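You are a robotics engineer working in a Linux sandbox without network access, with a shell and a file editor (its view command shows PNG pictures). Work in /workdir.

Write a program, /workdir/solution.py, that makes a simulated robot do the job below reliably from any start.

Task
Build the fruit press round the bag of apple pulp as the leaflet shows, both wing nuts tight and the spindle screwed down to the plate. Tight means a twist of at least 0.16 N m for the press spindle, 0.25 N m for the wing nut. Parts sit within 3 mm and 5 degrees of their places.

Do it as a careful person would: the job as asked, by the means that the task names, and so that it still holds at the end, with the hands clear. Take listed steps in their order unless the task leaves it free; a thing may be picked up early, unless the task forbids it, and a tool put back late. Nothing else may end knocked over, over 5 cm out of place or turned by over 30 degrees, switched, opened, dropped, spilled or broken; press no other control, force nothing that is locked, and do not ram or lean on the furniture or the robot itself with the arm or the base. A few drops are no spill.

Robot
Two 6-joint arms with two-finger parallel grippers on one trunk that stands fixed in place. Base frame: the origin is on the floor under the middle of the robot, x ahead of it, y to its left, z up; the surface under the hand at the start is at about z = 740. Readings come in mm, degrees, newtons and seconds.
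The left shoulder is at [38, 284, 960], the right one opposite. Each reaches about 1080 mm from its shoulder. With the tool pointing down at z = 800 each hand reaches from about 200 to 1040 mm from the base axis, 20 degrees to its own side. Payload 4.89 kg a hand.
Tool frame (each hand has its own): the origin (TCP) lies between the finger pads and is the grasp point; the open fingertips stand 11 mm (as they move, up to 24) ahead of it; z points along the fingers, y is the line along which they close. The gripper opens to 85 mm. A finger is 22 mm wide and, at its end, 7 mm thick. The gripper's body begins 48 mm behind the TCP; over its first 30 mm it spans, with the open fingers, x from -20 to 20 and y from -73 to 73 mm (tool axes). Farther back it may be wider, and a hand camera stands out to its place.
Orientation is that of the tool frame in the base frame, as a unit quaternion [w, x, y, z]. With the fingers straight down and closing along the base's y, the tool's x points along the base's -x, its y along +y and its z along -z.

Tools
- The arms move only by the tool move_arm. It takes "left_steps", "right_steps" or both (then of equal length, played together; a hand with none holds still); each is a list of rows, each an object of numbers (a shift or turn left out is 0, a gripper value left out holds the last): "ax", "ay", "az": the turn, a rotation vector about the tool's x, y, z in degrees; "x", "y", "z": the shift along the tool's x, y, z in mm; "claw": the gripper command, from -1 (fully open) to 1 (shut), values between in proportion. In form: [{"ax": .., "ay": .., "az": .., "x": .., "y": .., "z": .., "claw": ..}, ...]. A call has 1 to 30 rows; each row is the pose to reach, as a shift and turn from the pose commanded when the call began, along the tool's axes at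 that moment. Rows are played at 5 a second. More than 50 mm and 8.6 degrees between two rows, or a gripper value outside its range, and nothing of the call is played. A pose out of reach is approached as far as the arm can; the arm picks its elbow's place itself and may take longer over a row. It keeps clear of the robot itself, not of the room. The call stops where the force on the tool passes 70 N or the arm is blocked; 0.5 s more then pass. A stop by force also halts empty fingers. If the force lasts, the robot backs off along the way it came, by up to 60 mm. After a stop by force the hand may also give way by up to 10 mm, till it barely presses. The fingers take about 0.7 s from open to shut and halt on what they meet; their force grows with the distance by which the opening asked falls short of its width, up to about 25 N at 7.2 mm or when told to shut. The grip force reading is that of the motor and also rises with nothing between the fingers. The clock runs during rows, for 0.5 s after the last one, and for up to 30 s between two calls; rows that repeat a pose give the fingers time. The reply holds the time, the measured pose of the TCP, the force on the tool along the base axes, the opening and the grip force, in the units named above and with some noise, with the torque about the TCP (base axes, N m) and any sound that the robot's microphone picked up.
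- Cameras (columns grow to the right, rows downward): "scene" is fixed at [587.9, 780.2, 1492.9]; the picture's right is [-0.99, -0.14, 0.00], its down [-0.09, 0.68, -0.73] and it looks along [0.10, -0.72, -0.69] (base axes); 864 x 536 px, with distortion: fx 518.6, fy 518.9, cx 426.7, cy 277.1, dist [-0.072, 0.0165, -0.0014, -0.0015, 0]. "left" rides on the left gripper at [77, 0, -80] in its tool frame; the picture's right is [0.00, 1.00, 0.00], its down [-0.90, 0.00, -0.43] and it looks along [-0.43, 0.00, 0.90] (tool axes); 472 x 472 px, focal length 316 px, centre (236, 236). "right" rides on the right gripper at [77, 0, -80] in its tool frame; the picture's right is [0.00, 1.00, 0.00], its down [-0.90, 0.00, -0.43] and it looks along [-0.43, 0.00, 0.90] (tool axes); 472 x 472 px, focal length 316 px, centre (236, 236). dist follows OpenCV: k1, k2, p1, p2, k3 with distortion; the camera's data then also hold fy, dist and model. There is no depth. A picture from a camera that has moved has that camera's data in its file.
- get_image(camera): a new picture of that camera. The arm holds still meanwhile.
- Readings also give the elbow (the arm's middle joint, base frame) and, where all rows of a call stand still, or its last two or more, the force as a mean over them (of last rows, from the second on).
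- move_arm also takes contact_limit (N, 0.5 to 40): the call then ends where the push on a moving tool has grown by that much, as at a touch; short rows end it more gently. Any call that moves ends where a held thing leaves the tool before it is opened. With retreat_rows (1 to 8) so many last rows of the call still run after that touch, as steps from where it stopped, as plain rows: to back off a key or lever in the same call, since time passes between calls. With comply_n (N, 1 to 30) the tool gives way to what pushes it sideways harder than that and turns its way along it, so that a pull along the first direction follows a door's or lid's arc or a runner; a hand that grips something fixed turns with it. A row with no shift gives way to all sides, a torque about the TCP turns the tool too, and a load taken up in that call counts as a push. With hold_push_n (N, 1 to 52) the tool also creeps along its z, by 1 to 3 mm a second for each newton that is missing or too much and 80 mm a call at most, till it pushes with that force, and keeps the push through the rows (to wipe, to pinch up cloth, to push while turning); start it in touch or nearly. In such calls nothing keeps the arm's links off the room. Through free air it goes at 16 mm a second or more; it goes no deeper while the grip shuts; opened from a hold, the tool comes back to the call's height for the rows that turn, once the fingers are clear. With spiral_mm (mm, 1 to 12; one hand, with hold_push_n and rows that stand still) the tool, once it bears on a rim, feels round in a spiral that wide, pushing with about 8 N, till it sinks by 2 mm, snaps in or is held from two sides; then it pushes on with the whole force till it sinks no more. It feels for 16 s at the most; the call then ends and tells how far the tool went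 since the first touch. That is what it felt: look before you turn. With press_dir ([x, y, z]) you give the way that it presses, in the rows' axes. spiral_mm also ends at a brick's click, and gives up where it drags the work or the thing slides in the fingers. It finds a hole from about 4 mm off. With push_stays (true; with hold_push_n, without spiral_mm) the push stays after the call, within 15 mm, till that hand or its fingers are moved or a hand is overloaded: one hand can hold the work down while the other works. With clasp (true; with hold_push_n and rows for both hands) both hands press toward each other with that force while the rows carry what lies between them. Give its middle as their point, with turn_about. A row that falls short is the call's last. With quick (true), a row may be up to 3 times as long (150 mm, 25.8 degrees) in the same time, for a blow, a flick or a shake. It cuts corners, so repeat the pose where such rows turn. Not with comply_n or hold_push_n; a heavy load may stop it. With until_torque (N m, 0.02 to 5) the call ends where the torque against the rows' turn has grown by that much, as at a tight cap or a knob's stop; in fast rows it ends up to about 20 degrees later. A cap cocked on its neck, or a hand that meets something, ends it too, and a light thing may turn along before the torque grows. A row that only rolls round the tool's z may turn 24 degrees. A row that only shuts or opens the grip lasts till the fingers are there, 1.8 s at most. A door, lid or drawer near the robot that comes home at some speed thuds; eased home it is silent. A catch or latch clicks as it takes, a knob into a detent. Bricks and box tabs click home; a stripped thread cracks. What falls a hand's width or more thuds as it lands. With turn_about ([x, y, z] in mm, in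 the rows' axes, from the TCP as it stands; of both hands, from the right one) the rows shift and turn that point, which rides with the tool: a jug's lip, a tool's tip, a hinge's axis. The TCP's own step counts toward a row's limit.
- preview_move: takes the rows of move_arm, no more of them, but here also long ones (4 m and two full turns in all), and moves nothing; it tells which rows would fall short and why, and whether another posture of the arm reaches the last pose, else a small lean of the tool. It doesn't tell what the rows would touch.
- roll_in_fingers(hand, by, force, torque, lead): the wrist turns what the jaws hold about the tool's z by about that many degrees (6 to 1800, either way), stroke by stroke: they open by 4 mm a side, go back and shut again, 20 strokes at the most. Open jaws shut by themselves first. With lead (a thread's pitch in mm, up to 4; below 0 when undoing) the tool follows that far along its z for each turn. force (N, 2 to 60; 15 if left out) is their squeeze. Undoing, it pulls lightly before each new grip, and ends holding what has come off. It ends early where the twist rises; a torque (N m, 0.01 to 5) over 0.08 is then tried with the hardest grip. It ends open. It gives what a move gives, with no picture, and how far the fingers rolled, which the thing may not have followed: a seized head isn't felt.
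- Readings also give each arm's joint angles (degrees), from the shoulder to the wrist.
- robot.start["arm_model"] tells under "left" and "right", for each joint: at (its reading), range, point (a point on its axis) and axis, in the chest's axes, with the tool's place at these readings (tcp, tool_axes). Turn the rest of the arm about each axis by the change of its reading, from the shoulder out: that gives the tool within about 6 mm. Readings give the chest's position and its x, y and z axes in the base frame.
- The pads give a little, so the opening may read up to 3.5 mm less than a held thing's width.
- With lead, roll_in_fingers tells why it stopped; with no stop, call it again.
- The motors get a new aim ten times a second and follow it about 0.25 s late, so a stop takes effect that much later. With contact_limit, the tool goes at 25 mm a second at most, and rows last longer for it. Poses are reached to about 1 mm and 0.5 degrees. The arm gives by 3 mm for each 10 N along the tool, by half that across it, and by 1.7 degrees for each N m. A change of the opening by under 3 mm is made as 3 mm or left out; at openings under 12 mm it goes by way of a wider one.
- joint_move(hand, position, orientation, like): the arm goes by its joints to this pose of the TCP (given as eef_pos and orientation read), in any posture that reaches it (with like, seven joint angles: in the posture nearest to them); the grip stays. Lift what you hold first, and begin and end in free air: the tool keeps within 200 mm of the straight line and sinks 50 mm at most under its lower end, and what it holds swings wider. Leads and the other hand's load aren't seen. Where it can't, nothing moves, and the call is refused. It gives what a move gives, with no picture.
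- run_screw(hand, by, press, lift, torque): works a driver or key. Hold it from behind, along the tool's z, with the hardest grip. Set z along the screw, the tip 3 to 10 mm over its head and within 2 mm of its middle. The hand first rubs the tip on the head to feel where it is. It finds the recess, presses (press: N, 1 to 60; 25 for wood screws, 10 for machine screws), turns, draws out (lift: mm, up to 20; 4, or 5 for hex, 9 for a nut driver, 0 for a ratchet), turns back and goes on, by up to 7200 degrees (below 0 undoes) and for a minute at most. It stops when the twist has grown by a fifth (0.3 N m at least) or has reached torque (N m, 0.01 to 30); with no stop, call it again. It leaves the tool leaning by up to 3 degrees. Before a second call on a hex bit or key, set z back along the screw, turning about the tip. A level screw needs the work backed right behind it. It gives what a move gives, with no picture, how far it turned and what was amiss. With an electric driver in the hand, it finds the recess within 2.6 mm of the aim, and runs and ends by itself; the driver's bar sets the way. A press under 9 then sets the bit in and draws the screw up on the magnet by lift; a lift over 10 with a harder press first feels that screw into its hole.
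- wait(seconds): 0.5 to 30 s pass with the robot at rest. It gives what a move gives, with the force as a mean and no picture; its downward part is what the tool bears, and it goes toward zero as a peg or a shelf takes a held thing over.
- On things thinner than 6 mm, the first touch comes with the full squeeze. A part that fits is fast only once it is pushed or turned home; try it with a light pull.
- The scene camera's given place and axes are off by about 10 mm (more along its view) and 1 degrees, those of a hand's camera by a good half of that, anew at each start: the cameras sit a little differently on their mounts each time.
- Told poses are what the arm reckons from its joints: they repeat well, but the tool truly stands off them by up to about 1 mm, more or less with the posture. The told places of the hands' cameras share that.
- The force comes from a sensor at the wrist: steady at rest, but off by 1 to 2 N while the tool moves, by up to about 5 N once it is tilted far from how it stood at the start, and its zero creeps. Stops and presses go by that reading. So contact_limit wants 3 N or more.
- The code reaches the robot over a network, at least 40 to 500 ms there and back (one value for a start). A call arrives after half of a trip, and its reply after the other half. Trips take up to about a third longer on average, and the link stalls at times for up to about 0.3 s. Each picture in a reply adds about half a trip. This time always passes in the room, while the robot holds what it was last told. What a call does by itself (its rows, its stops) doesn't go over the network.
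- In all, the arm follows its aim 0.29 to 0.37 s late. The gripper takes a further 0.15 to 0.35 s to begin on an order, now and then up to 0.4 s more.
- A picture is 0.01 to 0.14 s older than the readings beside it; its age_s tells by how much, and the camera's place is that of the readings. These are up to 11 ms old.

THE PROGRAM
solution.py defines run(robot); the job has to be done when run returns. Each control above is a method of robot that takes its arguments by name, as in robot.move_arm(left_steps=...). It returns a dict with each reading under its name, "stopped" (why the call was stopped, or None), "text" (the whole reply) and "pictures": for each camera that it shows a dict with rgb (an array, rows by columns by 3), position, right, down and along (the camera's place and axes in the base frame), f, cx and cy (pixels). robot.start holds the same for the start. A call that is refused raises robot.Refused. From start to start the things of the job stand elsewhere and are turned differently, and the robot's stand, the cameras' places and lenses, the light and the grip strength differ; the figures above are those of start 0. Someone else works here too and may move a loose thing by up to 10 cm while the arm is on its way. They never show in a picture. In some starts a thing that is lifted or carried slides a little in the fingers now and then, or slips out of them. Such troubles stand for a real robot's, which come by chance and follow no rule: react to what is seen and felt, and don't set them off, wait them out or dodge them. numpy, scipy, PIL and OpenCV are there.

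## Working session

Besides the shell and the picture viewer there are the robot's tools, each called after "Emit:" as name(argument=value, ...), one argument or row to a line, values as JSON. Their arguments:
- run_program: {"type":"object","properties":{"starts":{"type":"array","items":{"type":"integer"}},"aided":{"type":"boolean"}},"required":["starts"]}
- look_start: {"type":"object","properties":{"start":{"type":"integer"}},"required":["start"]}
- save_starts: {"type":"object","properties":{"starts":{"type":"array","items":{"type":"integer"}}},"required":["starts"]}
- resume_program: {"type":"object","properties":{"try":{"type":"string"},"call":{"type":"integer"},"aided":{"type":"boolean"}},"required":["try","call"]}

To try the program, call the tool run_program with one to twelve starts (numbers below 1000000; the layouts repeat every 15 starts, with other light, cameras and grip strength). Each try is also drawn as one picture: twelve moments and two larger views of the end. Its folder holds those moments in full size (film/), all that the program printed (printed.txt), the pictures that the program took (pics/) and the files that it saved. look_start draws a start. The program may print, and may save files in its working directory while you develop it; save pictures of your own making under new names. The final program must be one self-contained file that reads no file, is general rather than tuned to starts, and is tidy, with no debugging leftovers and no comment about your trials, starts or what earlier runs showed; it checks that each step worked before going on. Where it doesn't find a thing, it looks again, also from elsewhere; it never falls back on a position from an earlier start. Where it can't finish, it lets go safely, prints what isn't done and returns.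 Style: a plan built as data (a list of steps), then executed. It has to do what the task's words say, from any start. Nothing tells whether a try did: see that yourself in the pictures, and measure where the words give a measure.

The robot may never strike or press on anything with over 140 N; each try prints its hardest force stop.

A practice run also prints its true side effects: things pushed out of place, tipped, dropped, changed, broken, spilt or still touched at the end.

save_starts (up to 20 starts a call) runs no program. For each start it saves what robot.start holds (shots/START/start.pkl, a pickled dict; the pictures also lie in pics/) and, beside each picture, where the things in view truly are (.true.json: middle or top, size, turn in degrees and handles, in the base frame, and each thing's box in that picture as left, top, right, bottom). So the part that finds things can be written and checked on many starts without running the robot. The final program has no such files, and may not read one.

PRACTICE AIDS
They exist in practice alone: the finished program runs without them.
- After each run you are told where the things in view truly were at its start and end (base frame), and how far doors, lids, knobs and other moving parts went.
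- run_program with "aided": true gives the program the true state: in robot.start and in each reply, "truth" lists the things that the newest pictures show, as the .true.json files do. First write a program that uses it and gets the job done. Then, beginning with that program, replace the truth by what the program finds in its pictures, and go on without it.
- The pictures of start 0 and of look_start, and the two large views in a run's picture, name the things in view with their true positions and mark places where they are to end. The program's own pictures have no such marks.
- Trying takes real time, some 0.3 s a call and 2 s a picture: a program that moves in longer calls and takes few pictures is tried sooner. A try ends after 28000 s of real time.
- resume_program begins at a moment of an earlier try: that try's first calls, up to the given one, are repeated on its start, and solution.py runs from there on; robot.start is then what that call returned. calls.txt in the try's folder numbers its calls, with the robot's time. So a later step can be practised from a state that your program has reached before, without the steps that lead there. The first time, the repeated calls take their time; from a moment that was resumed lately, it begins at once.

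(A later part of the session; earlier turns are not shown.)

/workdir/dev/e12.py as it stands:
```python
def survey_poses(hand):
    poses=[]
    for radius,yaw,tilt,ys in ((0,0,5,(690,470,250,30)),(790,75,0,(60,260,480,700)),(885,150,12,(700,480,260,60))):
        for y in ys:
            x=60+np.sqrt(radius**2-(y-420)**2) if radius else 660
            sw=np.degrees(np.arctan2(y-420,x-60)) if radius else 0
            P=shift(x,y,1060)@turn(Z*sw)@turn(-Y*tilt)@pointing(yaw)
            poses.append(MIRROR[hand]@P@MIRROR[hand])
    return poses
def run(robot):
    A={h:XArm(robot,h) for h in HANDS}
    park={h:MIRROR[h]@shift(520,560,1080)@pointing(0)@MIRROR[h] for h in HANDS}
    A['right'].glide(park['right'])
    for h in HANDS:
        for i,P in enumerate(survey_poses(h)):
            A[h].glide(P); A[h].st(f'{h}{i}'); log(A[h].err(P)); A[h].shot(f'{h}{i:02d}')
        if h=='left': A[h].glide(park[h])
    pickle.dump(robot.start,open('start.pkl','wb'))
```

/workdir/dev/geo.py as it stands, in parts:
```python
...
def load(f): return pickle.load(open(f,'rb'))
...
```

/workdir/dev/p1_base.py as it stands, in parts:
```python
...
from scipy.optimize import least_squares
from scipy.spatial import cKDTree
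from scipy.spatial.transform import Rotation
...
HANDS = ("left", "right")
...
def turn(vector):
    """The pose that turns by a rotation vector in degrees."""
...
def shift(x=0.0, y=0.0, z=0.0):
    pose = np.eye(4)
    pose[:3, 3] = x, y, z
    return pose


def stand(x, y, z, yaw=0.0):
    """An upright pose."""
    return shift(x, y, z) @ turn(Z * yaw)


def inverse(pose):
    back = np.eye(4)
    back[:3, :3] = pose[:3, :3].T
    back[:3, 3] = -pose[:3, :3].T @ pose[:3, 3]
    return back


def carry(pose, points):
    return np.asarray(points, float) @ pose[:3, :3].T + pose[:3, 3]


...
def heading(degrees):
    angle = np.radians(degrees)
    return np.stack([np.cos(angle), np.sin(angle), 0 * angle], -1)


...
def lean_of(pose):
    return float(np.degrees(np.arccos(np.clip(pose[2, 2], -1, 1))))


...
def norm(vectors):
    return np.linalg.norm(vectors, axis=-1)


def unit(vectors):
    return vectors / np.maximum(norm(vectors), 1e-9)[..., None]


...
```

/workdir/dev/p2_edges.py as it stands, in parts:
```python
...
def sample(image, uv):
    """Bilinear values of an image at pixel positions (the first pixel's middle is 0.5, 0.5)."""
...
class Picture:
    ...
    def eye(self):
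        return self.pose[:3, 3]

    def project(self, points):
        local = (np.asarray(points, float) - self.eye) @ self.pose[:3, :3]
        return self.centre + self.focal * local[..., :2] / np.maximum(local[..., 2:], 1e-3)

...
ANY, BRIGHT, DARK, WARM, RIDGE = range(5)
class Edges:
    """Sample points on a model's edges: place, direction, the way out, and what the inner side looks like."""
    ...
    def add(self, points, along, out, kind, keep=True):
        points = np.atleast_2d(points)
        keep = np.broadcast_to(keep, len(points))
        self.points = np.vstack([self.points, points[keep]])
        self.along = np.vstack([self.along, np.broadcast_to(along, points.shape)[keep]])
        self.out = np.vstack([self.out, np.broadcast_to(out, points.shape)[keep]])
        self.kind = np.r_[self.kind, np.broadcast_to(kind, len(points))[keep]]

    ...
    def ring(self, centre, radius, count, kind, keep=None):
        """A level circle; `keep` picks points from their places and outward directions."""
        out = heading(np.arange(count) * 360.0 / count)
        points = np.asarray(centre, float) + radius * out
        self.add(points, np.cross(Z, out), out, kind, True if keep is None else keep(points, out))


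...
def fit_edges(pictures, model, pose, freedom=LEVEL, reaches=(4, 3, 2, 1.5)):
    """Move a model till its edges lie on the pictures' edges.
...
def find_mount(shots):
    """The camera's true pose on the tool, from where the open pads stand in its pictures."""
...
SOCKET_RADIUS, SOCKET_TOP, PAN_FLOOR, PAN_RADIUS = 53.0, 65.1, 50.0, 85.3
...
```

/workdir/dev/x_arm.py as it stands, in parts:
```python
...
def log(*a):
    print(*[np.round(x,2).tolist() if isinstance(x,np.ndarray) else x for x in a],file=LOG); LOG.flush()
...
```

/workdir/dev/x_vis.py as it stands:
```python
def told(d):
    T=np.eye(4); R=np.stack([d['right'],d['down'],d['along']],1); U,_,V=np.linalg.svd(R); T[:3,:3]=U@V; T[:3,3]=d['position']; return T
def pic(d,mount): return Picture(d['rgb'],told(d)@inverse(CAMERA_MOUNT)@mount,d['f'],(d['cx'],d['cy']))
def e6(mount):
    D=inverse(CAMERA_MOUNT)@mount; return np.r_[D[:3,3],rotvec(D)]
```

View /tmp/a.png

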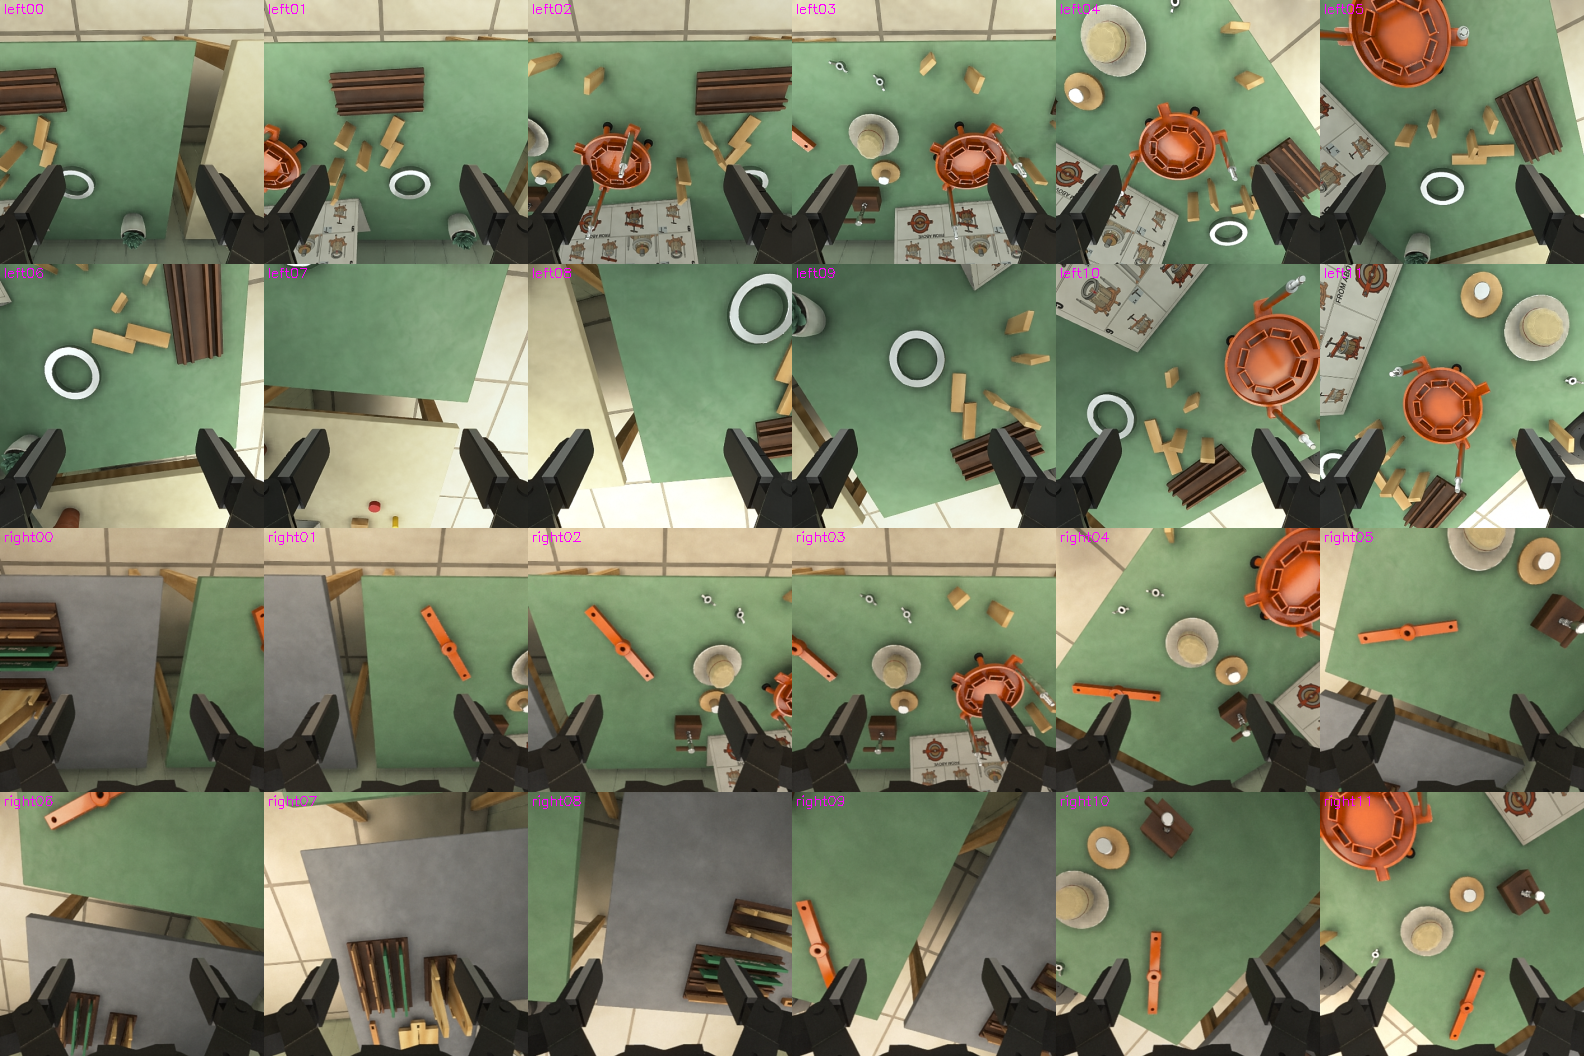

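Emit:
run_program(
  starts=[8,9,10,11,12,13,14],
  aided=true,
)

```text
start 8: the program ran to its end; ended at 63 s after 50 calls; force stops 0; side effects: none; picture: runs/020_start8/film.png
truly, at the start (base frame, mm): press pan middle [839.0, -27.0, 834.0], turned 91.0 degrees; stave middle [922.0, 190.0, 786.0], turned 108.0 degrees; stave middle [737.0, 431.0, 786.0], turned -173.0 degrees; stave middle [709.0, 93.0, 786.0], turned 92.0 degrees; stave middle [645.0, 197.0, 786.0], turned -107.0 degrees; stave middle [683.0, 11.0, 786.0], turned -68.0 degrees; stave middle [858.0, 156.0, 786.0], turned 129.0 degrees; stave middle [693.0, 405.0, 786.0], turned 93.0 degrees; stave middle [811.0, -223.0, 786.0], turned -55.0 degrees; muslin pulp bag middle [787.0, -318.0, 778.0], turned 3.0 degrees; steel hoop middle [942.0, 294.0, 748.0], turned 83.0 degrees; pressing plate middle [942.0, -226.0, 762.0], turned -51.0 degrees; cross beam middle [660.0, -379.0, 751.0], turned -81.0 degrees; wing nut middle [770.0, -477.0, 750.0], turned -106.0 degrees; wing nut middle [1043.0, -425.0, 750.0], turned 171.0 degrees; press spindle middle [912.0, -427.0, 794.0], turned -104.0 degrees
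truly, at the end (base frame, mm): press pan middle [839.0, -27.0, 834.0], turned 91.0 degrees; stave middle [922.0, 190.0, 786.0], turned 108.0 degrees; stave middle [737.0, 431.0, 786.0], turned -173.0 degrees; stave middle [709.0, 93.0, 786.0], turned 92.0 degrees; stave middle [645.0, 197.0, 786.0], turned -107.0 degrees; stave middle [683.0, 11.0, 786.0], turned -68.0 degrees; stave middle [858.0, 156.0, 786.0], turned 129.0 degrees; stave middle [693.0, 405.0, 786.0], turned 93.0 degrees; stave middle [811.0, -223.0, 786.0], turned -55.0 degrees; muslin pulp bag middle [787.0, -318.0, 778.0], turned 3.0 degrees; steel hoop middle [942.0, 294.0, 748.0], turned 83.0 degrees; pressing plate middle [942.0, -226.0, 762.0], turned -51.0 degrees; cross beam middle [660.0, -379.0, 751.0], turned -81.0 degrees; wing nut middle [770.0, -477.0, 750.0], turned -106.0 degrees; wing nut middle [1043.0, -425.0, 750.0], turned 171.0 degrees; press spindle middle [912.0, -427.0, 794.0], turned -104.0 degrees

start 9: the program ran to its end; ended at 73 s after 50 calls; force stops 0; side effects: none; picture: runs/020_start9/film.png
truly, at the start (base frame, mm): press pan middle [877.0, 238.0, 834.0], turned -178.0 degrees; stave middle [874.0, 681.0, 786.0], turned -34.0 degrees; stave middle [818.0, 585.0, 786.0], turned -111.0 degrees; stave middle [764.0, 270.0, 745.0], turned -115.0 degrees; stave middle [826.0, 670.0, 786.0], turned -165.0 degrees; stave middle [752.0, 714.0, 786.0], turned 49.0 degrees; stave middle [671.0, 330.0, 745.0], turned -31.0 degrees; stave middle [654.0, 733.0, 786.0], turned 91.0 degrees; stave middle [691.0, 728.0, 786.0], turned -58.0 degrees; muslin pulp bag middle [768.0, 25.0, 778.0], turned 19.0 degrees; steel hoop middle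 [926.0, 439.0, 748.0], turned -172.0 degrees; pressing plate middle [916.0, 20.0, 762.0], turned -90.0 degrees; cross beam middle [751.0, -250.0, 751.0], turned -42.0 degrees; wing nut middle [644.0, -35.0, 750.0], turned 23.0 degrees; wing nut middle [881.0, -193.0, 750.0], turned -91.0 degrees; press spindle middle [951.0, -103.0, 794.0], turned -74.0 degrees
truly, at the end (base frame, mm): press pan middle [877.0, 238.0, 834.0], turned -178.0 degrees; stave middle [874.0, 681.0, 786.0], turned -34.0 degrees; stave middle [818.0, 585.0, 786.0], turned -111.0 degrees; stave middle [764.0, 270.0, 745.0], turned -115.0 degrees; stave middle [826.0, 670.0, 786.0], turned -165.0 degrees; stave middle [752.0, 714.0, 786.0], turned 49.0 degrees; stave middle [671.0, 330.0, 745.0], turned -31.0 degrees; stave middle [654.0, 733.0, 786.0], turned 91.0 degrees; stave middle [691.0, 728.0, 786.0], turned -58.0 degrees; muslin pulp bag middle [768.0, 25.0, 778.0], turned 19.0 degrees; steel hoop middle [926.0, 439.0, 748.0], turned -172.0 degrees; pressing plate middle [916.0, 20.0, 762.0], turned -90.0 degrees; cross beam middle [751.0, -250.0, 751.0], turned -42.0 degrees; wing nut middle [644.0, -35.0, 750.0], turned 23.0 degrees; wing nut middle [881.0, -193.0, 750.0], turned -91.0 degrees; press spindle middle [951.0, -103.0, 794.0], turned -74.0 degrees

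start 10: the program ran to its end; ended at 76 s after 50 calls; force stops 0; side effects: none; picture: runs/020_start10/film.png
truly, at the start (base frame, mm): press pan middle [918.0, 164.0, 834.0], turned 109.0 degrees; stave middle [737.0, 277.0, 786.0], turned -11.0 degrees; stave middle [694.0, 470.0, 786.0], turned 166.0 degrees; stave middle [692.0, 334.0, 786.0], turned -16.0 degrees; stave middle [736.0, 214.0, 786.0], turned 119.0 degrees; stave middle [799.0, 591.0, 786.0], turned 149.0 degrees; stave middle [680.0, 395.0, 786.0], turned 80.0 degrees; stave middle [892.0, 445.0, 745.0], turned 99.0 degrees; stave middle [873.0, 336.0, 786.0], turned -135.0 degrees; muslin pulp bag middle [909.0, -72.0, 778.0], turned 10.0 degrees; steel hoop middle [940.0, 540.0, 748.0], turned 140.0 degrees; pressing plate middle [716.0, 62.0, 762.0], turned -83.0 degrees; cross beam middle [788.0, -172.0, 751.0], turned -90.0 degrees; wing nut middle [983.0, -197.0, 750.0], turned -114.0 degrees; wing nut middle [717.0, -62.0, 750.0], turned 81.0 degrees; press spindle middle [871.0, -267.0, 794.0], turned -116.0 degrees
truly, at the end (base frame, mm): press pan middle [918.0, 164.0, 834.0], turned 109.0 degrees; stave middle [737.0, 277.0, 786.0], turned -11.0 degrees; stave middle [694.0, 470.0, 786.0], turned 166.0 degrees; stave middle [692.0, 334.0, 786.0], turned -16.0 degrees; stave middle [736.0, 214.0, 786.0], turned 119.0 degrees; stave middle [799.0, 591.0, 786.0], turned 149.0 degrees; stave middle [680.0, 395.0, 786.0], turned 80.0 degrees; stave middle [892.0, 445.0, 745.0], turned 99.0 degrees; stave middle [873.0, 336.0, 786.0], turned -135.0 degrees; muslin pulp bag middle [909.0, -72.0, 778.0], turned 10.0 degrees; steel hoop middle [940.0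, 540.0, 748.0], turned 140.0 degrees; pressing plate middle [716.0, 62.0, 762.0], turned -83.0 degrees; cross beam middle [788.0, -172.0, 751.0], turned -90.0 degrees; wing nut middle [983.0, -197.0, 750.0], turned -114.0 degrees; wing nut middle [717.0, -62.0, 750.0], turned 81.0 degrees; press spindle middle [871.0, -267.0, 794.0], turned -116.0 degrees

start 11: the program ran to its end; ended at 62 s after 50 calls; force stops 0; side effects: none; picture: runs/020_start11/film.png
truly, at the start (base frame, mm): press pan middle [799.0, 128.0, 834.0], turned 80.0 degrees; stave middle [872.0, 375.0, 786.0], turned -112.0 degrees; stave middle [644.0, 397.0, 786.0], turned -107.0 degrees; stave middle [778.0, 622.0, 786.0], turned 39.0 degrees; stave middle [836.0, 544.0, 786.0], turned 39.0 degrees; stave middle [914.0, 327.0, 786.0], turned -132.0 degrees; stave middle [670.0, 621.0, 786.0], turned -151.0 degrees; stave middle [859.0, 292.0, 786.0], turned -143.0 degrees; stave middle [648.0, 126.0, 786.0], turned 50.0 degrees; muslin pulp bag middle [796.0, -120.0, 778.0], turned 5.0 degrees; steel hoop middle [1066.0, 403.0, 748.0], turned 101.0 degrees; pressing plate middle [975.0, -91.0, 762.0], turned -114.0 degrees; cross beam middle [670.0, -200.0, 751.0], turned -77.0 degrees; wing nut middle [968.0, -348.0, 750.0], turned 94.0 degrees; wing nut middle [894.0, -302.0, 750.0], turned 150.0 degrees; press spindle middle [1030.0, -226.0, 794.0], turned -103.0 degrees
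truly, at the end (base frame, mm): press pan middle [799.0, 128.0, 834.0], turned 80.0 degrees; stave middle [872.0, 375.0, 786.0], turned -112.0 degrees; stave middle [644.0, 397.0, 786.0], turned -107.0 degrees; stave middle [778.0, 622.0, 786.0], turned 39.0 degrees; stave middle [836.0, 544.0, 786.0], turned 39.0 degrees; stave middle [914.0, 327.0, 786.0], turned -132.0 degrees; stave middle [670.0, 621.0, 786.0], turned -151.0 degrees; stave middle [859.0, 292.0, 786.0], turned -143.0 degrees; stave middle [648.0, 126.0, 786.0], turned 50.0 degrees; muslin pulp bag middle [796.0, -120.0, 778.0], turned 5.0 degrees; steel hoop middle [1066.0, 403.0, 748.0], turned 101.0 degrees; pressing plate middle [975.0, -91.0, 762.0], turned -114.0 degrees; cross beam middle [670.0, -200.0, 751.0], turned -77.0 degrees; wing nut middle [968.0, -348.0, 750.0], turned 94.0 degrees; wing nut middle [894.0, -302.0, 750.0], turned 150.0 degrees; press spindle middle [1030.0, -226.0, 794.0], turned -103.0 degrees

start 12: the program ran to its end; ended at 61 s after 50 calls; force stops 0; side effects: none; picture: runs/020_start12/film.png
truly, at the start (base frame, mm): press pan middle [907.0, 105.0, 834.0], turned -3.0 degrees; stave middle [660.0, 221.0, 786.0], turned 43.0 degrees; stave middle [724.0, 626.0, 786.0], turned 19.0 degrees; stave middle [671.0, 117.0, 786.0], turned -70.0 degrees; stave middle [926.0, 275.0, 786.0], turned 125.0 degrees; stave middle [637.0, 361.0, 786.0], turned 123.0 degrees; stave middle [800.0, 274.0, 786.0], turned -168.0 degrees; stave middle [750.0, 217.0, 786.0], turned 40.0 degrees; stave middle [682.0, 280.0, 786.0], turned -120.0 degrees; muslin pulp bag middle [840.0, -79.0, 778.0], turned 0.0 degrees; steel hoop middle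 [973.0, 533.0, 748.0], turned -22.0 degrees; pressing plate middle [764.0, -235.0, 762.0], turned 108.0 degrees; cross beam middle [645.0, -232.0, 751.0], turned 96.0 degrees; wing nut middle [1030.0, -166.0, 750.0], turned -153.0 degrees; wing nut middle [739.0, -91.0, 750.0], turned -107.0 degrees; press spindle middle [901.0, -211.0, 794.0], turned -64.0 degrees
truly, at the end (base frame, mm): press pan middle [907.0, 105.0, 834.0], turned -3.0 degrees; stave middle [660.0, 221.0, 786.0], turned 43.0 degrees; stave middle [724.0, 626.0, 786.0], turned 19.0 degrees; stave middle [671.0, 117.0, 786.0], turned -70.0 degrees; stave middle [926.0, 275.0, 786.0], turned 125.0 degrees; stave middle [637.0, 361.0, 786.0], turned 123.0 degrees; stave middle [800.0, 274.0, 786.0], turned -168.0 degrees; stave middle [750.0, 217.0, 786.0], turned 40.0 degrees; stave middle [682.0, 280.0, 786.0], turned -120.0 degrees; muslin pulp bag middle [840.0, -79.0, 778.0], turned 0.0 degrees; steel hoop middle [973.0, 533.0, 748.0], turned -22.0 degrees; pressing plate middle [764.0, -235.0, 762.0], turned 108.0 degrees; cross beam middle [645.0, -232.0, 751.0], turned 96.0 degrees; wing nut middle [1030.0, -166.0, 750.0], turned -153.0 degrees; wing nut middle [739.0, -91.0, 750.0], turned -107.0 degrees; press spindle middle [901.0, -211.0, 794.0], turned -64.0 degrees

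start 13: the program ran to its end; ended at 67 s after 50 calls; force stops 0; side effects: none; picture: runs/020_start13/film.png
truly, at the start (base frame, mm): press pan middle [815.0, -24.0, 834.0], turned -89.0 degrees; stave middle [830.0, 140.0, 786.0], turned -117.0 degrees; stave middle [919.0, 125.0, 786.0], turned -102.0 degrees; stave middle [682.0, -4.0, 786.0], turned -5.0 degrees; stave middle [645.0, -70.0, 786.0], turned -135.0 degrees; stave middle [620.0, 228.0, 786.0], turned 70.0 degrees; stave middle [633.0, 391.0, 786.0], turned 124.0 degrees; stave middle [629.0, 17.0, 786.0], turned 59.0 degrees; stave middle [671.0, 78.0, 786.0], turned 7.0 degrees; muslin pulp bag middle [777.0, -249.0, 778.0], turned 6.0 degrees; steel hoop middle [884.0, 279.0, 748.0], turned 180.0 degrees; pressing plate middle [918.0, -262.0, 762.0], turned 5.0 degrees; cross beam middle [666.0, -379.0, 751.0], turned -91.0 degrees; wing nut middle [799.0, -363.0, 750.0], turned -33.0 degrees; wing nut middle [759.0, -435.0, 750.0], turned 161.0 degrees; press spindle middle [892.0, -387.0, 794.0], turned -81.0 degrees
truly, at the end (base frame, mm): press pan middle [815.0, -24.0, 834.0], turned -89.0 degrees; stave middle [830.0, 140.0, 786.0], turned -117.0 degrees; stave middle [919.0, 125.0, 786.0], turned -102.0 degrees; stave middle [682.0, -4.0, 786.0], turned -5.0 degrees; stave middle [645.0, -70.0, 786.0], turned -135.0 degrees; stave middle [620.0, 228.0, 786.0], turned 70.0 degrees; stave middle [633.0, 391.0, 786.0], turned 124.0 degrees; stave middle [629.0, 17.0, 786.0], turned 59.0 degrees; stave middle [671.0, 78.0, 786.0], turned 7.0 degrees; muslin pulp bag middle [777.0, -249.0, 778.0], turned 6.0 degrees; steel hoop middle [884.0, 279.0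, 748.0], turned 180.0 degrees; pressing plate middle [918.0, -262.0, 762.0], turned 5.0 degrees; cross beam middle [666.0, -379.0, 751.0], turned -91.0 degrees; wing nut middle [799.0, -363.0, 750.0], turned -33.0 degrees; wing nut middle [759.0, -435.0, 750.0], turned 161.0 degrees; press spindle middle [892.0, -387.0, 794.0], turned -81.0 degrees

start 14: the program ran to its end; ended at 60 s after 50 calls; force stops 0; side effects: none; picture: runs/020_start14/film.png
truly, at the start (base frame, mm): press pan middle [890.0, 124.0, 834.0], turned -83.0 degrees; stave middle [788.0, 422.0, 794.0], turned 101.0 degrees; stave middle [642.0, 249.0, 786.0], turned 138.0 degrees; stave middle [647.0, 173.0, 786.0], turned 170.0 degrees; stave middle [629.0, 454.0, 786.0], turned -145.0 degrees; stave middle [902.0, 539.0, 786.0], turned 114.0 degrees; stave middle [695.0, 359.0, 786.0], turned 43.0 degrees; stave middle [733.0, 10.0, 786.0], turned 91.0 degrees; stave middle [692.0, 590.0, 786.0], turned -45.0 degrees; muslin pulp bag middle [805.0, -85.0, 778.0], turned 0.0 degrees; steel hoop middle [937.0, 393.0, 748.0], turned 99.0 degrees; pressing plate middle [1030.0, -158.0, 762.0], turned -62.0 degrees; cross beam middle [678.0, -189.0, 751.0], turned -101.0 degrees; wing nut middle [804.0, -220.0, 750.0], turned 178.0 degrees; wing nut middle [837.0, -275.0, 750.0], turned 53.0 degrees; press spindle middle [918.0, -212.0, 794.0], turned -91.0 degrees
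truly, at the end (base frame, mm): press pan middle [890.0, 124.0, 834.0], turned -83.0 degrees; stave middle [788.0, 422.0, 794.0], turned 101.0 degrees; stave middle [642.0, 249.0, 786.0], turned 138.0 degrees; stave middle [647.0, 173.0, 786.0], turned 170.0 degrees; stave middle [629.0, 454.0, 786.0], turned -145.0 degrees; stave middle [902.0, 539.0, 786.0], turned 114.0 degrees; stave middle [695.0, 359.0, 786.0], turned 43.0 degrees; stave middle [733.0, 10.0, 786.0], turned 91.0 degrees; stave middle [692.0, 590.0, 786.0], turned -45.0 degrees; muslin pulp bag middle [805.0, -85.0, 778.0], turned 0.0 degrees; steel hoop middle [937.0, 393.0, 748.0], turned 99.0 degrees; pressing plate middle [1030.0, -158.0, 762.0], turned -62.0 degrees; cross beam middle [678.0, -189.0, 751.0], turned -101.0 degrees; wing nut middle [804.0, -220.0, 750.0], turned 178.0 degrees; wing nut middle [837.0, -275.0, 750.0], turned 53.0 degrees; press spindle middle [918.0, -212.0, 794.0], turned -91.0 degrees
```

```bash
cd /workdir
cat > dev/sv.py <<'EOF'
import sys,glob,pickle,json
sys.path.insert(0,'/workdir/dev')
def shots(s):
    d=glob.glob(f'/workdir/runs/0[12][09]_start{s}/left00.pkl')[0][:-10]
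    return {h:[pickle.load(open(f'{d}{h}{i:02d}.pkl','rb')) for i in range(12)] for h in ('left','right')}
def true_things(S):
    T={}
    for h in S:
        for d in S[h]:
            for t in d['truth'] or []: T[(t['name'],tuple(t['centre']))]=t
    return list(T.values())
EOF
python3 - <<'EOF'
import sys; sys.path.insert(0,'/workdir/dev')
from sv import *
S=shots(2)
for t in true_things(S):
    if t['name']!='stave' or t['centre'][2]<780: print({k:v for k,v in t.items() if k!='box'})
EOF
```

```text
{'name': 'press pan', 'centre': [866.0, 133.0, 834.0], 'size': [228.0, 191.0, 189.0], 'yaw': -27.0, 'tilt': 0, 'foot_top_z': [740.0, 929.0]}
{'name': 'stave', 'centre': [810.0, 460.0, 750.0], 'size': [30.0, 10.0, 92.0], 'yaw': -114.0, 'tilt': 90, 'foot_top_z': [740.0, 760.0]}
{'name': 'stave', 'centre': [883.0, 457.0, 745.0], 'size': [30.0, 10.0, 92.0], 'yaw': -116.0, 'tilt': 90, 'foot_top_z': [740.0, 750.0]}
{'name': 'muslin pulp bag', 'centre': [815.0, -96.0, 778.0], 'size': [74.0, 57.0, 66.0], 'yaw': -2.0, 'tilt': 0, 'foot_top_z': [745.0, 811.0]}
{'name': 'steel hoop', 'centre': [993.0, 510.0, 748.0], 'size': [129.0, 129.0, 16.0], 'yaw': 171.0, 'tilt': 0, 'foot_top_z': [740.0, 756.0]}
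{'name': 'pressing plate', 'centre': [944.0, -83.0, 762.0], 'size': [82.0, 82.0, 44.0], 'yaw': -89.0, 'tilt': 0, 'foot_top_z': [740.0, 783.0]}
{'name': 'cross beam', 'centre': [763.0, -336.0, 751.0], 'size': [230.0, 36.0, 22.0], 'yaw': -145.0, 'tilt': 0, 'foot_top_z': [740.0, 762.0]}
{'name': 'wing nut', 'centre': [648.0, -143.0, 750.0], 'size': [39.0, 18.0, 20.0], 'yaw': -123.0, 'tilt': 0, 'foot_top_z': [740.0, 760.0]}
{'name': 'wing nut', 'centre': [681.0, -65.0, 750.0], 'size': [39.0, 18.0, 20.0], 'yaw': 28.0, 'tilt': 0, 'foot_top_z': [740.0, 760.0]}
{'name': 'press spindle', 'centre': [1048.0, -154.0, 794.0], 'size': [88.0, 20.0, 97.0], 'yaw': -91.0, 'tilt': 0, 'foot_top_z': [746.0, 843.0]}
```

```bash
cd /workdir; cat > dev/p3_parts.py <<'EOF'


# ---------------------------------------------------------------- shapes of the parts

class Solid:
    """A convex body given by its corners, with an optional bore along the z axis."""

    def __init__(self, corners, bore=0.0, step=3.0):
        self.corners, self.bore = np.asarray(corners, float), bore
        hull = ConvexHull(self.corners)
        self.planes = np.unique(hull.equations.round(5), axis=0)
        self.triangles = self.corners[hull.simplices]
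        points, along, faces = [], [], []
        for face, (triangle, neighbours) in enumerate(zip(hull.simplices, hull.neighbors)):
            for k, other in enumerate(neighbours):
                a, b = self.corners[np.delete(triangle, k)]
                if other > face and hull.equations[face, :3] @ hull.equations[other, :3] < 0.9999:
                    count = max(1, round(norm(b - a) / step))
                    points += [a + (b - a) * (i + 0.5) / count for i in range(count)]
                    along += [unit(b - a)] * count
                    faces += [hull.equations[[face, other], :3]] * count
        self.points, self.along, self.faces = np.array(points), np.array(along), np.array(faces)

    def outline(self, eye, edges):
        """Add the rim of the body and its sharp edges as seen from the eye."""
        facing = (self.faces * (eye - self.points)[:, None]).sum(2) > 0
        sharp = self.faces.prod(1).sum(1) < 0.5
        edges.add(self.points, self.along, self.faces.sum(1), ANY, (facing.sum(1) == 1) | (facing.all(1) & sharp))
        if self.bore:
            edges.ring([0, 0, self.corners[:, 2].max()], self.bore, int(8 + self.bore), ANY)

    def hides(self, eye, points, slack=0.4):
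        """Which of the points lie in or behind the body."""
        start = points @ self.planes[:, :3].T + self.planes[:, 3] + slack
        rate = (eye - points) @ self.planes[:, :3].T
        crossing = -start / np.where(abs(rate) < 1e-9, 1e-9, rate)
        enter, leave = np.where(rate < 0, crossing, 0).max(1).clip(0), np.where(rate >= 0, crossing, 1).min(1).clip(None, 1)
        hidden = enter < leave
        if self.bore:
            radii = [norm((points + (eye - points) * part[:, None])[:, :2]) for part in (enter, leave)]
            hidden &= np.maximum(*radii) > self.bore + slack
        return hidden

    def holds(self, points, slack=0.0):
        inside = (points @ self.planes[:, :3].T + self.planes[:, 3]).max(-1) <= slack
        return inside & (norm(points[..., :2]) >= self.bore - slack)

    def skin(self, step):
        """Points all over the surface, about a step apart."""
        points = []
        for a, b, c in self.triangles:
            count = int(max(norm(b - a), norm(c - a), norm(c - b)) / step * 1.5) + 1
            i, j = np.triu_indices(count + 1)
            points.append(a + np.outer(i, b - a) / count + np.outer(j - i, c - a) / count)
        points = np.vstack(points)
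        points = points[norm(points[:, :2]) >= self.bore]
        return points[np.unique(np.round(points / step * 1.4), axis=0, return_index=True)[1]]


def box(xs, ys, zs):
    return Solid(list(itertools.product(xs, ys, zs)))


def lathe(profile, pose=np.eye(4), oval=1.0, bore=0.0):
    """A body of revolution from (radius, height) pairs."""
    sides = 48 if profile[0][0] > 12 else 24
    rings = [heading(np.arange(sides) * 360 / sides) * [radius, radius * oval, 0] + height * Z for radius, height in profile]
    return Solid(carry(pose, np.vstack(rings)), bore)


def wing(side):
    return Solid([(side * x, y, z) for x, z in ((7, 2), (13, 4), (19.5, 12), (19.5, 20), (12, 20), (7, 12)) for y in (-2, 2)])


POST, STUD_TOP = 100.5, 189.0
SHAPES = {
    "pan": [lathe([(PAN_RADIUS - 4, 44), (PAN_RADIUS, 61.5)], bore=PAN_RADIUS - 4), lathe([(PAN_RADIUS - 4, 44), (PAN_RADIUS - 4, PAN_FLOOR)]),
            box((-114, 114), (-13, 13), (40, 50)), box((-12, 12), (-106, -80), (44, 58))]
    + [lathe([(7, 50), (7, 165)], shift(side * POST)) for side in (-1, 1)]
    + [lathe([(4, 165), (4, STUD_TOP)], shift(side * POST)) for side in (-1, 1)],
    "bag": [lathe([(31, 0), (36, 7), (37, 16), (37, 46), (35, 57), (28, 66)], oval=0.77)],
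    "stave": [box((-15, 15), (-5, 5), (0, 92))],
    "hoop": [lathe([(64.5, 0), (61.5, 16)], bore=45.5)],
    "plate": [lathe([(41, 0), (41, 13)]), lathe([(15, 13), (15, 41.5), (13.5, 43)])],
    "beam": [box((-115, 115), (-12, 12), (0, 15)), lathe([(18, 0), (18, 22)], bore=6.25)],
    "nut": [lathe([(9, 0), (7.75, 12)], bore=4), wing(-1), wing(1)],
    "spindle": [lathe([(6, 0), (6, 74)]), lathe([(10, 74), (10, 97)]), lathe([(6, -44), (6, 44)], shift(z=88) @ turn(Y * 90))],
}
EOF
sed -i 's/^from scipy.spatial import cKDTree/from scipy.spatial import ConvexHull/; /least_squares/d' dev/p1_base.py
cat > dev/lib.py <<'EOF'
import sys,os,pickle,glob,time
sys.path.insert(0,'/workdir/dev')
_src=''.join(open(f).read() for f in sorted(glob.glob('/workdir/dev/p[0-9]_*.py')))
open('/tmp/all.py','w').write(_src)
exec(compile(_src,'/tmp/all.py','exec'))
exec(open('/workdir/dev/x_vis.py').read())
from sv import shots,true_things
NAMES={'press pan':'pan','stave':'stave','muslin pulp bag':'bag','steel hoop':'hoop','pressing plate':'plate','cross beam':'beam','wing nut':'nut','press spindle':'spindle'}
def true_pose(t):
    k=NAMES[t['name']]; c=t['centre']
    if k=='stave' and t['tilt']>45: return k,shift(*c)@turn(Z*t['yaw'])@turn(X*90)@shift(z=-46)
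    P=stand(c[0],c[1],t['foot_top_z'][0],t['yaw'])
    return k,(P@shift(0,10.3,0) if k=='pan' else P)
def overlay(p,pts,scale=3,pad=25,dots=True,size=None):
    uv=p.project(pts); lo=np.maximum(uv.min(0)-pad,0).astype(int); hi=np.minimum(uv.max(0)+pad,472).astype(int)
    if size: scale=size/max(hi-lo)
    im=cv2.resize(p.rgb[lo[1]:hi[1],lo[0]:hi[0],::-1].clip(0,255).astype(np.uint8),None,fx=scale,fy=scale,interpolation=cv2.INTER_CUBIC)
    if dots:
        for q in (uv-lo)*scale: cv2.circle(im,(int(q[0]),int(q[1])),1,(255,0,0),-1)
    return im
def sheet(ims,cols,out='/tmp/a.png'):
    h=max(i.shape[0] for i in ims); w=max(i.shape[1] for i in ims); W=np.zeros(((len(ims)+cols-1)//cols*h,cols*w,3),np.uint8)
    for k,i in enumerate(ims): W[k//cols*h:k//cols*h+i.shape[0],k%cols*w:k%cols*w+i.shape[1]]=i
    cv2.imwrite(out,W)
np.set_printoptions(precision=2,suppress=True,linewidth=170)
EOF
cat > /tmp/t1.py <<'EOF'
import sys; sys.path.insert(0,'/workdir/dev')
from lib import *
S=shots(0); M={h:find_mount(S[h])[0] for h in HANDS}
TT=[true_pose(t) for t in true_things(S)]
def model(k):
    def f(eye):
        e=Edges()
        for s in SHAPES[k]: s.outline(eye,e)
        keep=~np.any([s.hides(eye,e.points) for s in SHAPES[k]],0)
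        g=Edges(); g.add(e.points,e.along,e.out,e.kind,keep); return g
    return f
ims=[]
for name,k,h in [('bag0','bag','right'),('bag1','bag','right'),('nut0','nut','right'),('sp0','spindle','right'),('sp1','spindle','right'),('plate0','plate','right'),('hoop0','hoop','left'),('pan1','pan','left')]:
    d=pickle.load(open(f'/workdir/runs/004_start0/{name}.pkl','rb')); p=pic(d,M[h])
    c=[P for kk,P in TT if kk==k]; P=min(c,key=lambda P:norm(p.project(P[:3,3])-236))
    P2,sh=fit_edges([p],model(k),P); print(name,p.eye,(P2-P)[:3,3],sh)
    ims.append(overlay(p,carry(P2,model(k)(carry(inverse(P2),p.eye)).points),size=400,pad=12))
sheet(ims,4)
EOF
python3 /tmp/t1.py
```

```text
bag0 [ 761.35 -184.66  974.46] [-0.12  0.38  0.  ] 0.8089887640449438
bag1 [ 671.5  -186.78  898.62] [-0.22  0.47  0.  ] 0.5408163265306123
nut0 [ 871.63 -213.75  893.08] [0.06 0.63 0.  ] 0.7613636363636364
sp0 [ 877.26 -318.65  985.94] [-0.11 -0.34  0.  ] 0.46206896551724136
sp1 [ 794.33 -318.06  914.87] [-0.59 -0.33  0.  ] 0.4269005847953216
plate0 [ 888.43 -165.66  884.92] [1.07 0.37 0.  ] 0.702020202020202
hoop0 [835.97 362.74 948.26] [1.32 0.24 0.  ] 0.7857142857142857
pan1 [ 787.25   16.53 1072.95] [0.49 0.23 0.  ] 0.5303030303030303
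```

View /tmp/a.png

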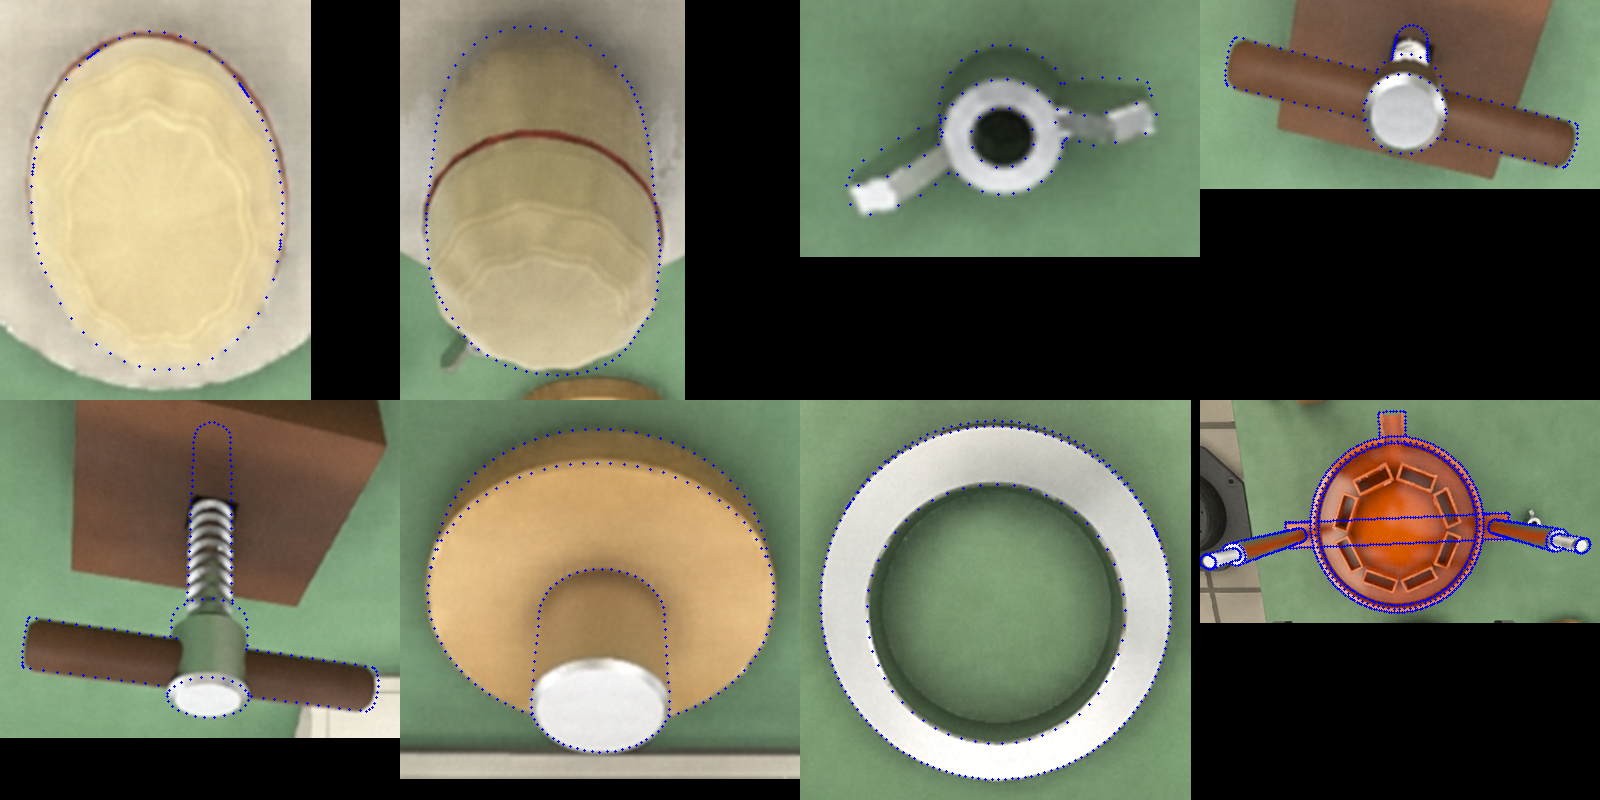

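```bash
cd /workdir; python3 - <<'EOF'
s=open('dev/p3_parts.py').read()
s=s.replace("(19.5, 20), (12, 20), (7, 12))","(19.5, 20), (15, 20), (7, 11))")
s=s.replace("lathe([(10, 74), (10, 97)])","lathe([(6, 73), (10, 78), (10, 96), (9, 97)])")
s=s.replace("box((-114, 114), (-13, 13), (40, 50)), box((-12, 12), (-106, -80), (44, 58))]","box((-114, -82), (-13, 13), (40, 50)), box((82, 114), (-13, 13), (40, 50)), box((-12, 12), (-106, -80), (44, 58))]")
open('dev/p3_parts.py','w').write(s)
EOF
cat > /tmp/t2.py <<'EOF'
import sys; sys.path.insert(0,'/workdir/dev')
from lib import *
import collections
D=collections.defaultdict(list); MM={}
for s in range(15):
    S=shots(s); TT=[true_pose(t) for t in true_things(S)]
    out=[s,len(TT)]
    for h in HANDS:
        M,sh=find_mount(S[h]); MM[s,h]=M
        P=[pic(d,M) for d in S[h]]
        px=np.concatenate([p.rgb[:300:4,::4].reshape(-1,3) for p in P])+4
        g=(px[:,1]>1.08*px[:,0])&(px[:,1]>1.08*px[:,2]); L=np.log(px[g]); t0=np.median(L-L[:,1:2],0)
        out+=[round(sh,2),t0[[0,2]],np.median(px[g],0)[1]]
        for p in P:
            px=p.rgb[:300:4,::4].reshape(-1,3)+4; g=(px[:,1]>1.08*px[:,0])&(px[:,1]>1.08*px[:,2])
            if g.sum()<500: continue
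            lum=np.median(px[g,1])
            def add(n,pts):
                uv=p.project(np.array(pts,float)); ok=(uv>3).all(1)&(uv[:,0]<468)&(uv[:,1]<270)
                if ok.any():
                    v=np.log(sample(p.rgb,uv[ok])+4); D[n].append(np.c_[v[:,0]-v[:,1]-t0[0],v[:,2]-v[:,1]-t0[2],v.mean(1)-np.log(lum)])
            for k,T in TT:
                pts={'stave':[[0,0,92],[8,0,92],[-8,0,92]] if lean_of(T)<9 else [[0,0,46]],'bag':[[0,0,66],[15,0,66]],'hoop':heading(np.arange(0,360,45))*53+16*Z,'plate':heading(np.arange(0,360,45))*33+13*Z,'beam':[[60,0,15],[-60,0,15]],'nut':heading(np.arange(0,360,90))*6+12*Z,'spindle':[[30,0,94],[-30,0,94]],'pan':heading(np.arange(22,360,45))*72+55*Z}[k]
                add(k,carry(T,pts))
                if k=='bag': add('saucer',carry(T,heading(np.arange(0,360,45))*55+5*Z))
                if k=='spindle': add('head',carry(T,[[0,0,97]])); add('block',carry(T,heading(np.arange(0,360,45))*20+29*Z))
                if k=='plate': add('boss',carry(T,[[0,0,43]]))
                if k=='stave' and lean_of(T)<9:
                    add('stave side',carry(T,[[0,0,50]]))
                if k=='nut': add('table',carry(T,heading(np.arange(0,360,45))*32))
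    print(*out)
pickle.dump(MM,open('/workdir/dev/mounts.pkl','wb'))
for k,v in D.items():
    v=np.vstack(v); print(f'{k:11s}',len(v),*[np.percentile(v[:,i],[2,10,50,90,98]) for i in range(3)])
EOF
python3 /tmp/t2.py
```

```text
0 16 1.0 [-0.2  -0.27] 184.0 1.0 [-0.22 -0.25] 173.0
1 16 1.0 [-0.22 -0.23] 154.0 1.0 [-0.23 -0.24] 151.0
2 16 1.0 [-0.25 -0.27] 146.0 1.0 [-0.2  -0.32] 139.0
3 16 1.0 [-0.2  -0.18] 195.0 1.0 [-0.21 -0.19] 176.0
4 16 1.0 [-0.19 -0.24] 138.0 1.0 [-0.24 -0.21] 150.0
5 16 1.0 [-0.25 -0.24] 140.0 1.0 [-0.25 -0.24] 126.0
6 16 1.0 [-0.2  -0.24] 171.0 1.0 [-0.23 -0.22] 173.0Traceback (most recent call last):
  File "/tmp/t2.py", line 6, in <module>
    S=shots(s); TT=[true_pose(t) for t in true_things(S)]
                    ~~~~~~~~~^^^
  File "/workdir/dev/lib.py", line 10, in true_pose
    k=NAMES[t['name']]; c=t['centre']
      ~~~~~^^^^^^^^^^^
KeyError: 'stave rack'
```

```bash
cd /workdir; python3 - <<'EOF'
import sys; sys.path.insert(0,'/workdir/dev')
from sv import *
for s in range(15):
    for t in true_things(shots(s)):
        if t['name'] not in ('press pan','stave','muslin pulp bag','steel hoop','pressing plate','cross beam','wing nut','press spindle'): print(s,{k:v for k,v in t.items() if k!='box'})
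EOF
sed -i "s/for t in d\['truth'\] or \[\]: T\[/for t in [t for t in d['truth'] or [] if t['name'] in ('press pan','stave','muslin pulp bag','steel hoop','pressing plate','cross beam','wing nut','press spindle')]: T[/" dev/sv.py; python3 /tmp/t2.py | tail -22
```

```text
7 {'name': 'stave rack', 'centre': [730.0, 330.0, 751.0], 'size': [200.0, 100.0, 22.0], 'yaw': -90.0, 'tilt': 0, 'foot_top_z': [740.0, 762.0]}
7 {'name': 'succulent', 'centre': [1181.0, 590.0, 792.0], 'size': [84.0, 84.0, 105.0], 'yaw': 140.0, 'tilt': 0, 'foot_top_z': [740.0, 845.0]}
11 {'name': 'stave rack', 'centre': [730.0, 430.0, 751.0], 'size': [200.0, 100.0, 22.0], 'yaw': -90.0, 'tilt': 0, 'foot_top_z': [740.0, 762.0]}
11 {'name': 'succulent', 'centre': [1181.0, 690.0, 792.0], 'size': [84.0, 84.0, 105.0], 'yaw': 140.0, 'tilt': 0, 'foot_top_z': [740.0, 845.0]}
12 {'name': 'short divider', 'centre': [680.0, -914.0, 766.0], 'size': [118.0, 4.0, 36.0], 'yaw': -90.0, 'tilt': 0, 'foot_top_z': [748.0, 784.0]}
12 {'name': 'spindle stand', 'centre': [901.0, -211.0, 760.0], 'size': [80.0, 70.0, 40.0], 'yaw': -64.0, 'tilt': 0, 'foot_top_z': [740.0, 780.0]}
12 {'name': 'carrier end', 'centre': [885.0, -1010.0, 827.0], 'size': [156.0, 10.0, 159.0], 'yaw': -90.0, 'tilt': 0, 'foot_top_z': [748.0, 907.0]}
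13 {'name': 'saucer', 'centre': [777.0, -249.0, 751.0], 'size': [124.0, 124.0, 21.0], 'yaw': -84.0, 'tilt': 0, 'foot_top_z': [740.0, 761.0]}
13 {'name': 'spindle stand', 'centre': [892.0, -387.0, 760.0], 'size': [80.0, 70.0, 40.0], 'yaw': -81.0, 'tilt': 0, 'foot_top_z': [740.0, 780.0]}
7 16 1.0 [-0.23 -0.24] 179.0 1.0 [-0.24 -0.24] 171.0
8 16 1.0 [-0.21 -0.24] 152.0 1.0 [-0.22 -0.26] 155.0
9 16 1.0 [-0.19 -0.23] 159.0 1.0 [-0.18 -0.23] 137.0
10 16 1.0 [-0.24 -0.26] 143.0 1.0 [-0.22 -0.25] 144.0
11 16 1.0 [-0.19 -0.28] 175.0 1.0 [-0.17 -0.28] 174.0
12 16 1.0 [-0.25 -0.18] 156.0 1.0 [-0.22 -0.2 ] 167.0
13 16 1.0 [-0.22 -0.17] 136.0 1.0 [-0.27 -0.15] 146.0
14 16 1.0 [-0.18 -0.26] 163.0 1.0 [-0.23 -0.24] 150.0
stave side  472 [0.33 0.37 0.42 0.46 0.5 ] [-0.29 -0.27 -0.2  -0.11 -0.05] [-0.49 -0.37 -0.2   0.1   0.29]
hoop        402 [0.18 0.19 0.21 0.23 0.25] [0.18 0.19 0.24 0.26 0.27] [0.23 0.28 0.39 0.53 0.64]
stave       1137 [0.22 0.28 0.37 0.43 0.45] [-0.16 -0.14 -0.09 -0.03  0.02] [0.01 0.07 0.18 0.28 0.36]
pan         642 [0.46 0.56 0.87 1.11 1.16] [-2.2  -1.11 -0.11  0.09  0.13] [-1.41 -1.09 -0.47 -0.02  0.2 ]
bag         165 [0.24 0.26 0.3  0.33 0.34] [-0.04 -0.03 -0.02 -0.    0.01] [0.06 0.1  0.16 0.26 0.31]
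saucer      861 [0.21 0.23 0.25 0.28 0.31] [-0.02  0.12  0.16  0.18  0.2 ] [0.   0.08 0.19 0.29 0.38]
nut         597 [0.15 0.18 0.21 0.24 0.26] [0.12 0.17 0.22 0.25 0.26] [-0.45  0.08  0.31  0.52  0.59]
table       1259 [-0.03 -0.02  0.01  0.04  0.06] [-0.03 -0.02  0.    0.02  0.03] [-0.34 -0.25 -0.13  0.    0.1 ]
beam        143 [0.37 0.51 0.75 0.9  0.96] [-1.19 -0.67 -0.33  0.02  0.08] [-0.63 -0.36 -0.18  0.19  0.31]
plate       510 [0.27 0.36 0.41 0.44 0.46] [-0.16 -0.15 -0.11 -0.07  0.16] [-0.14 -0.07  0.06  0.19  0.28]
boss        60 [0.18 0.19 0.21 0.24 0.25] [0.19 0.2  0.24 0.26 0.27] [0.28 0.3  0.37 0.49 0.57]
spindle     72 [0.45 0.47 0.5  0.54 0.57] [-0.06 -0.03  0.01  0.06  0.08] [-0.75 -0.72 -0.59 -0.44 -0.38]
head        37 [0.19 0.19 0.21 0.24 0.25] [0.18 0.2  0.24 0.26 0.28] [0.26 0.29 0.38 0.55 0.62]
block       376 [0.2  0.31 0.48 0.52 0.56] [-0.08 -0.    0.05  0.12  0.25] [-0.95 -0.89 -0.71 -0.43  0.41]
```

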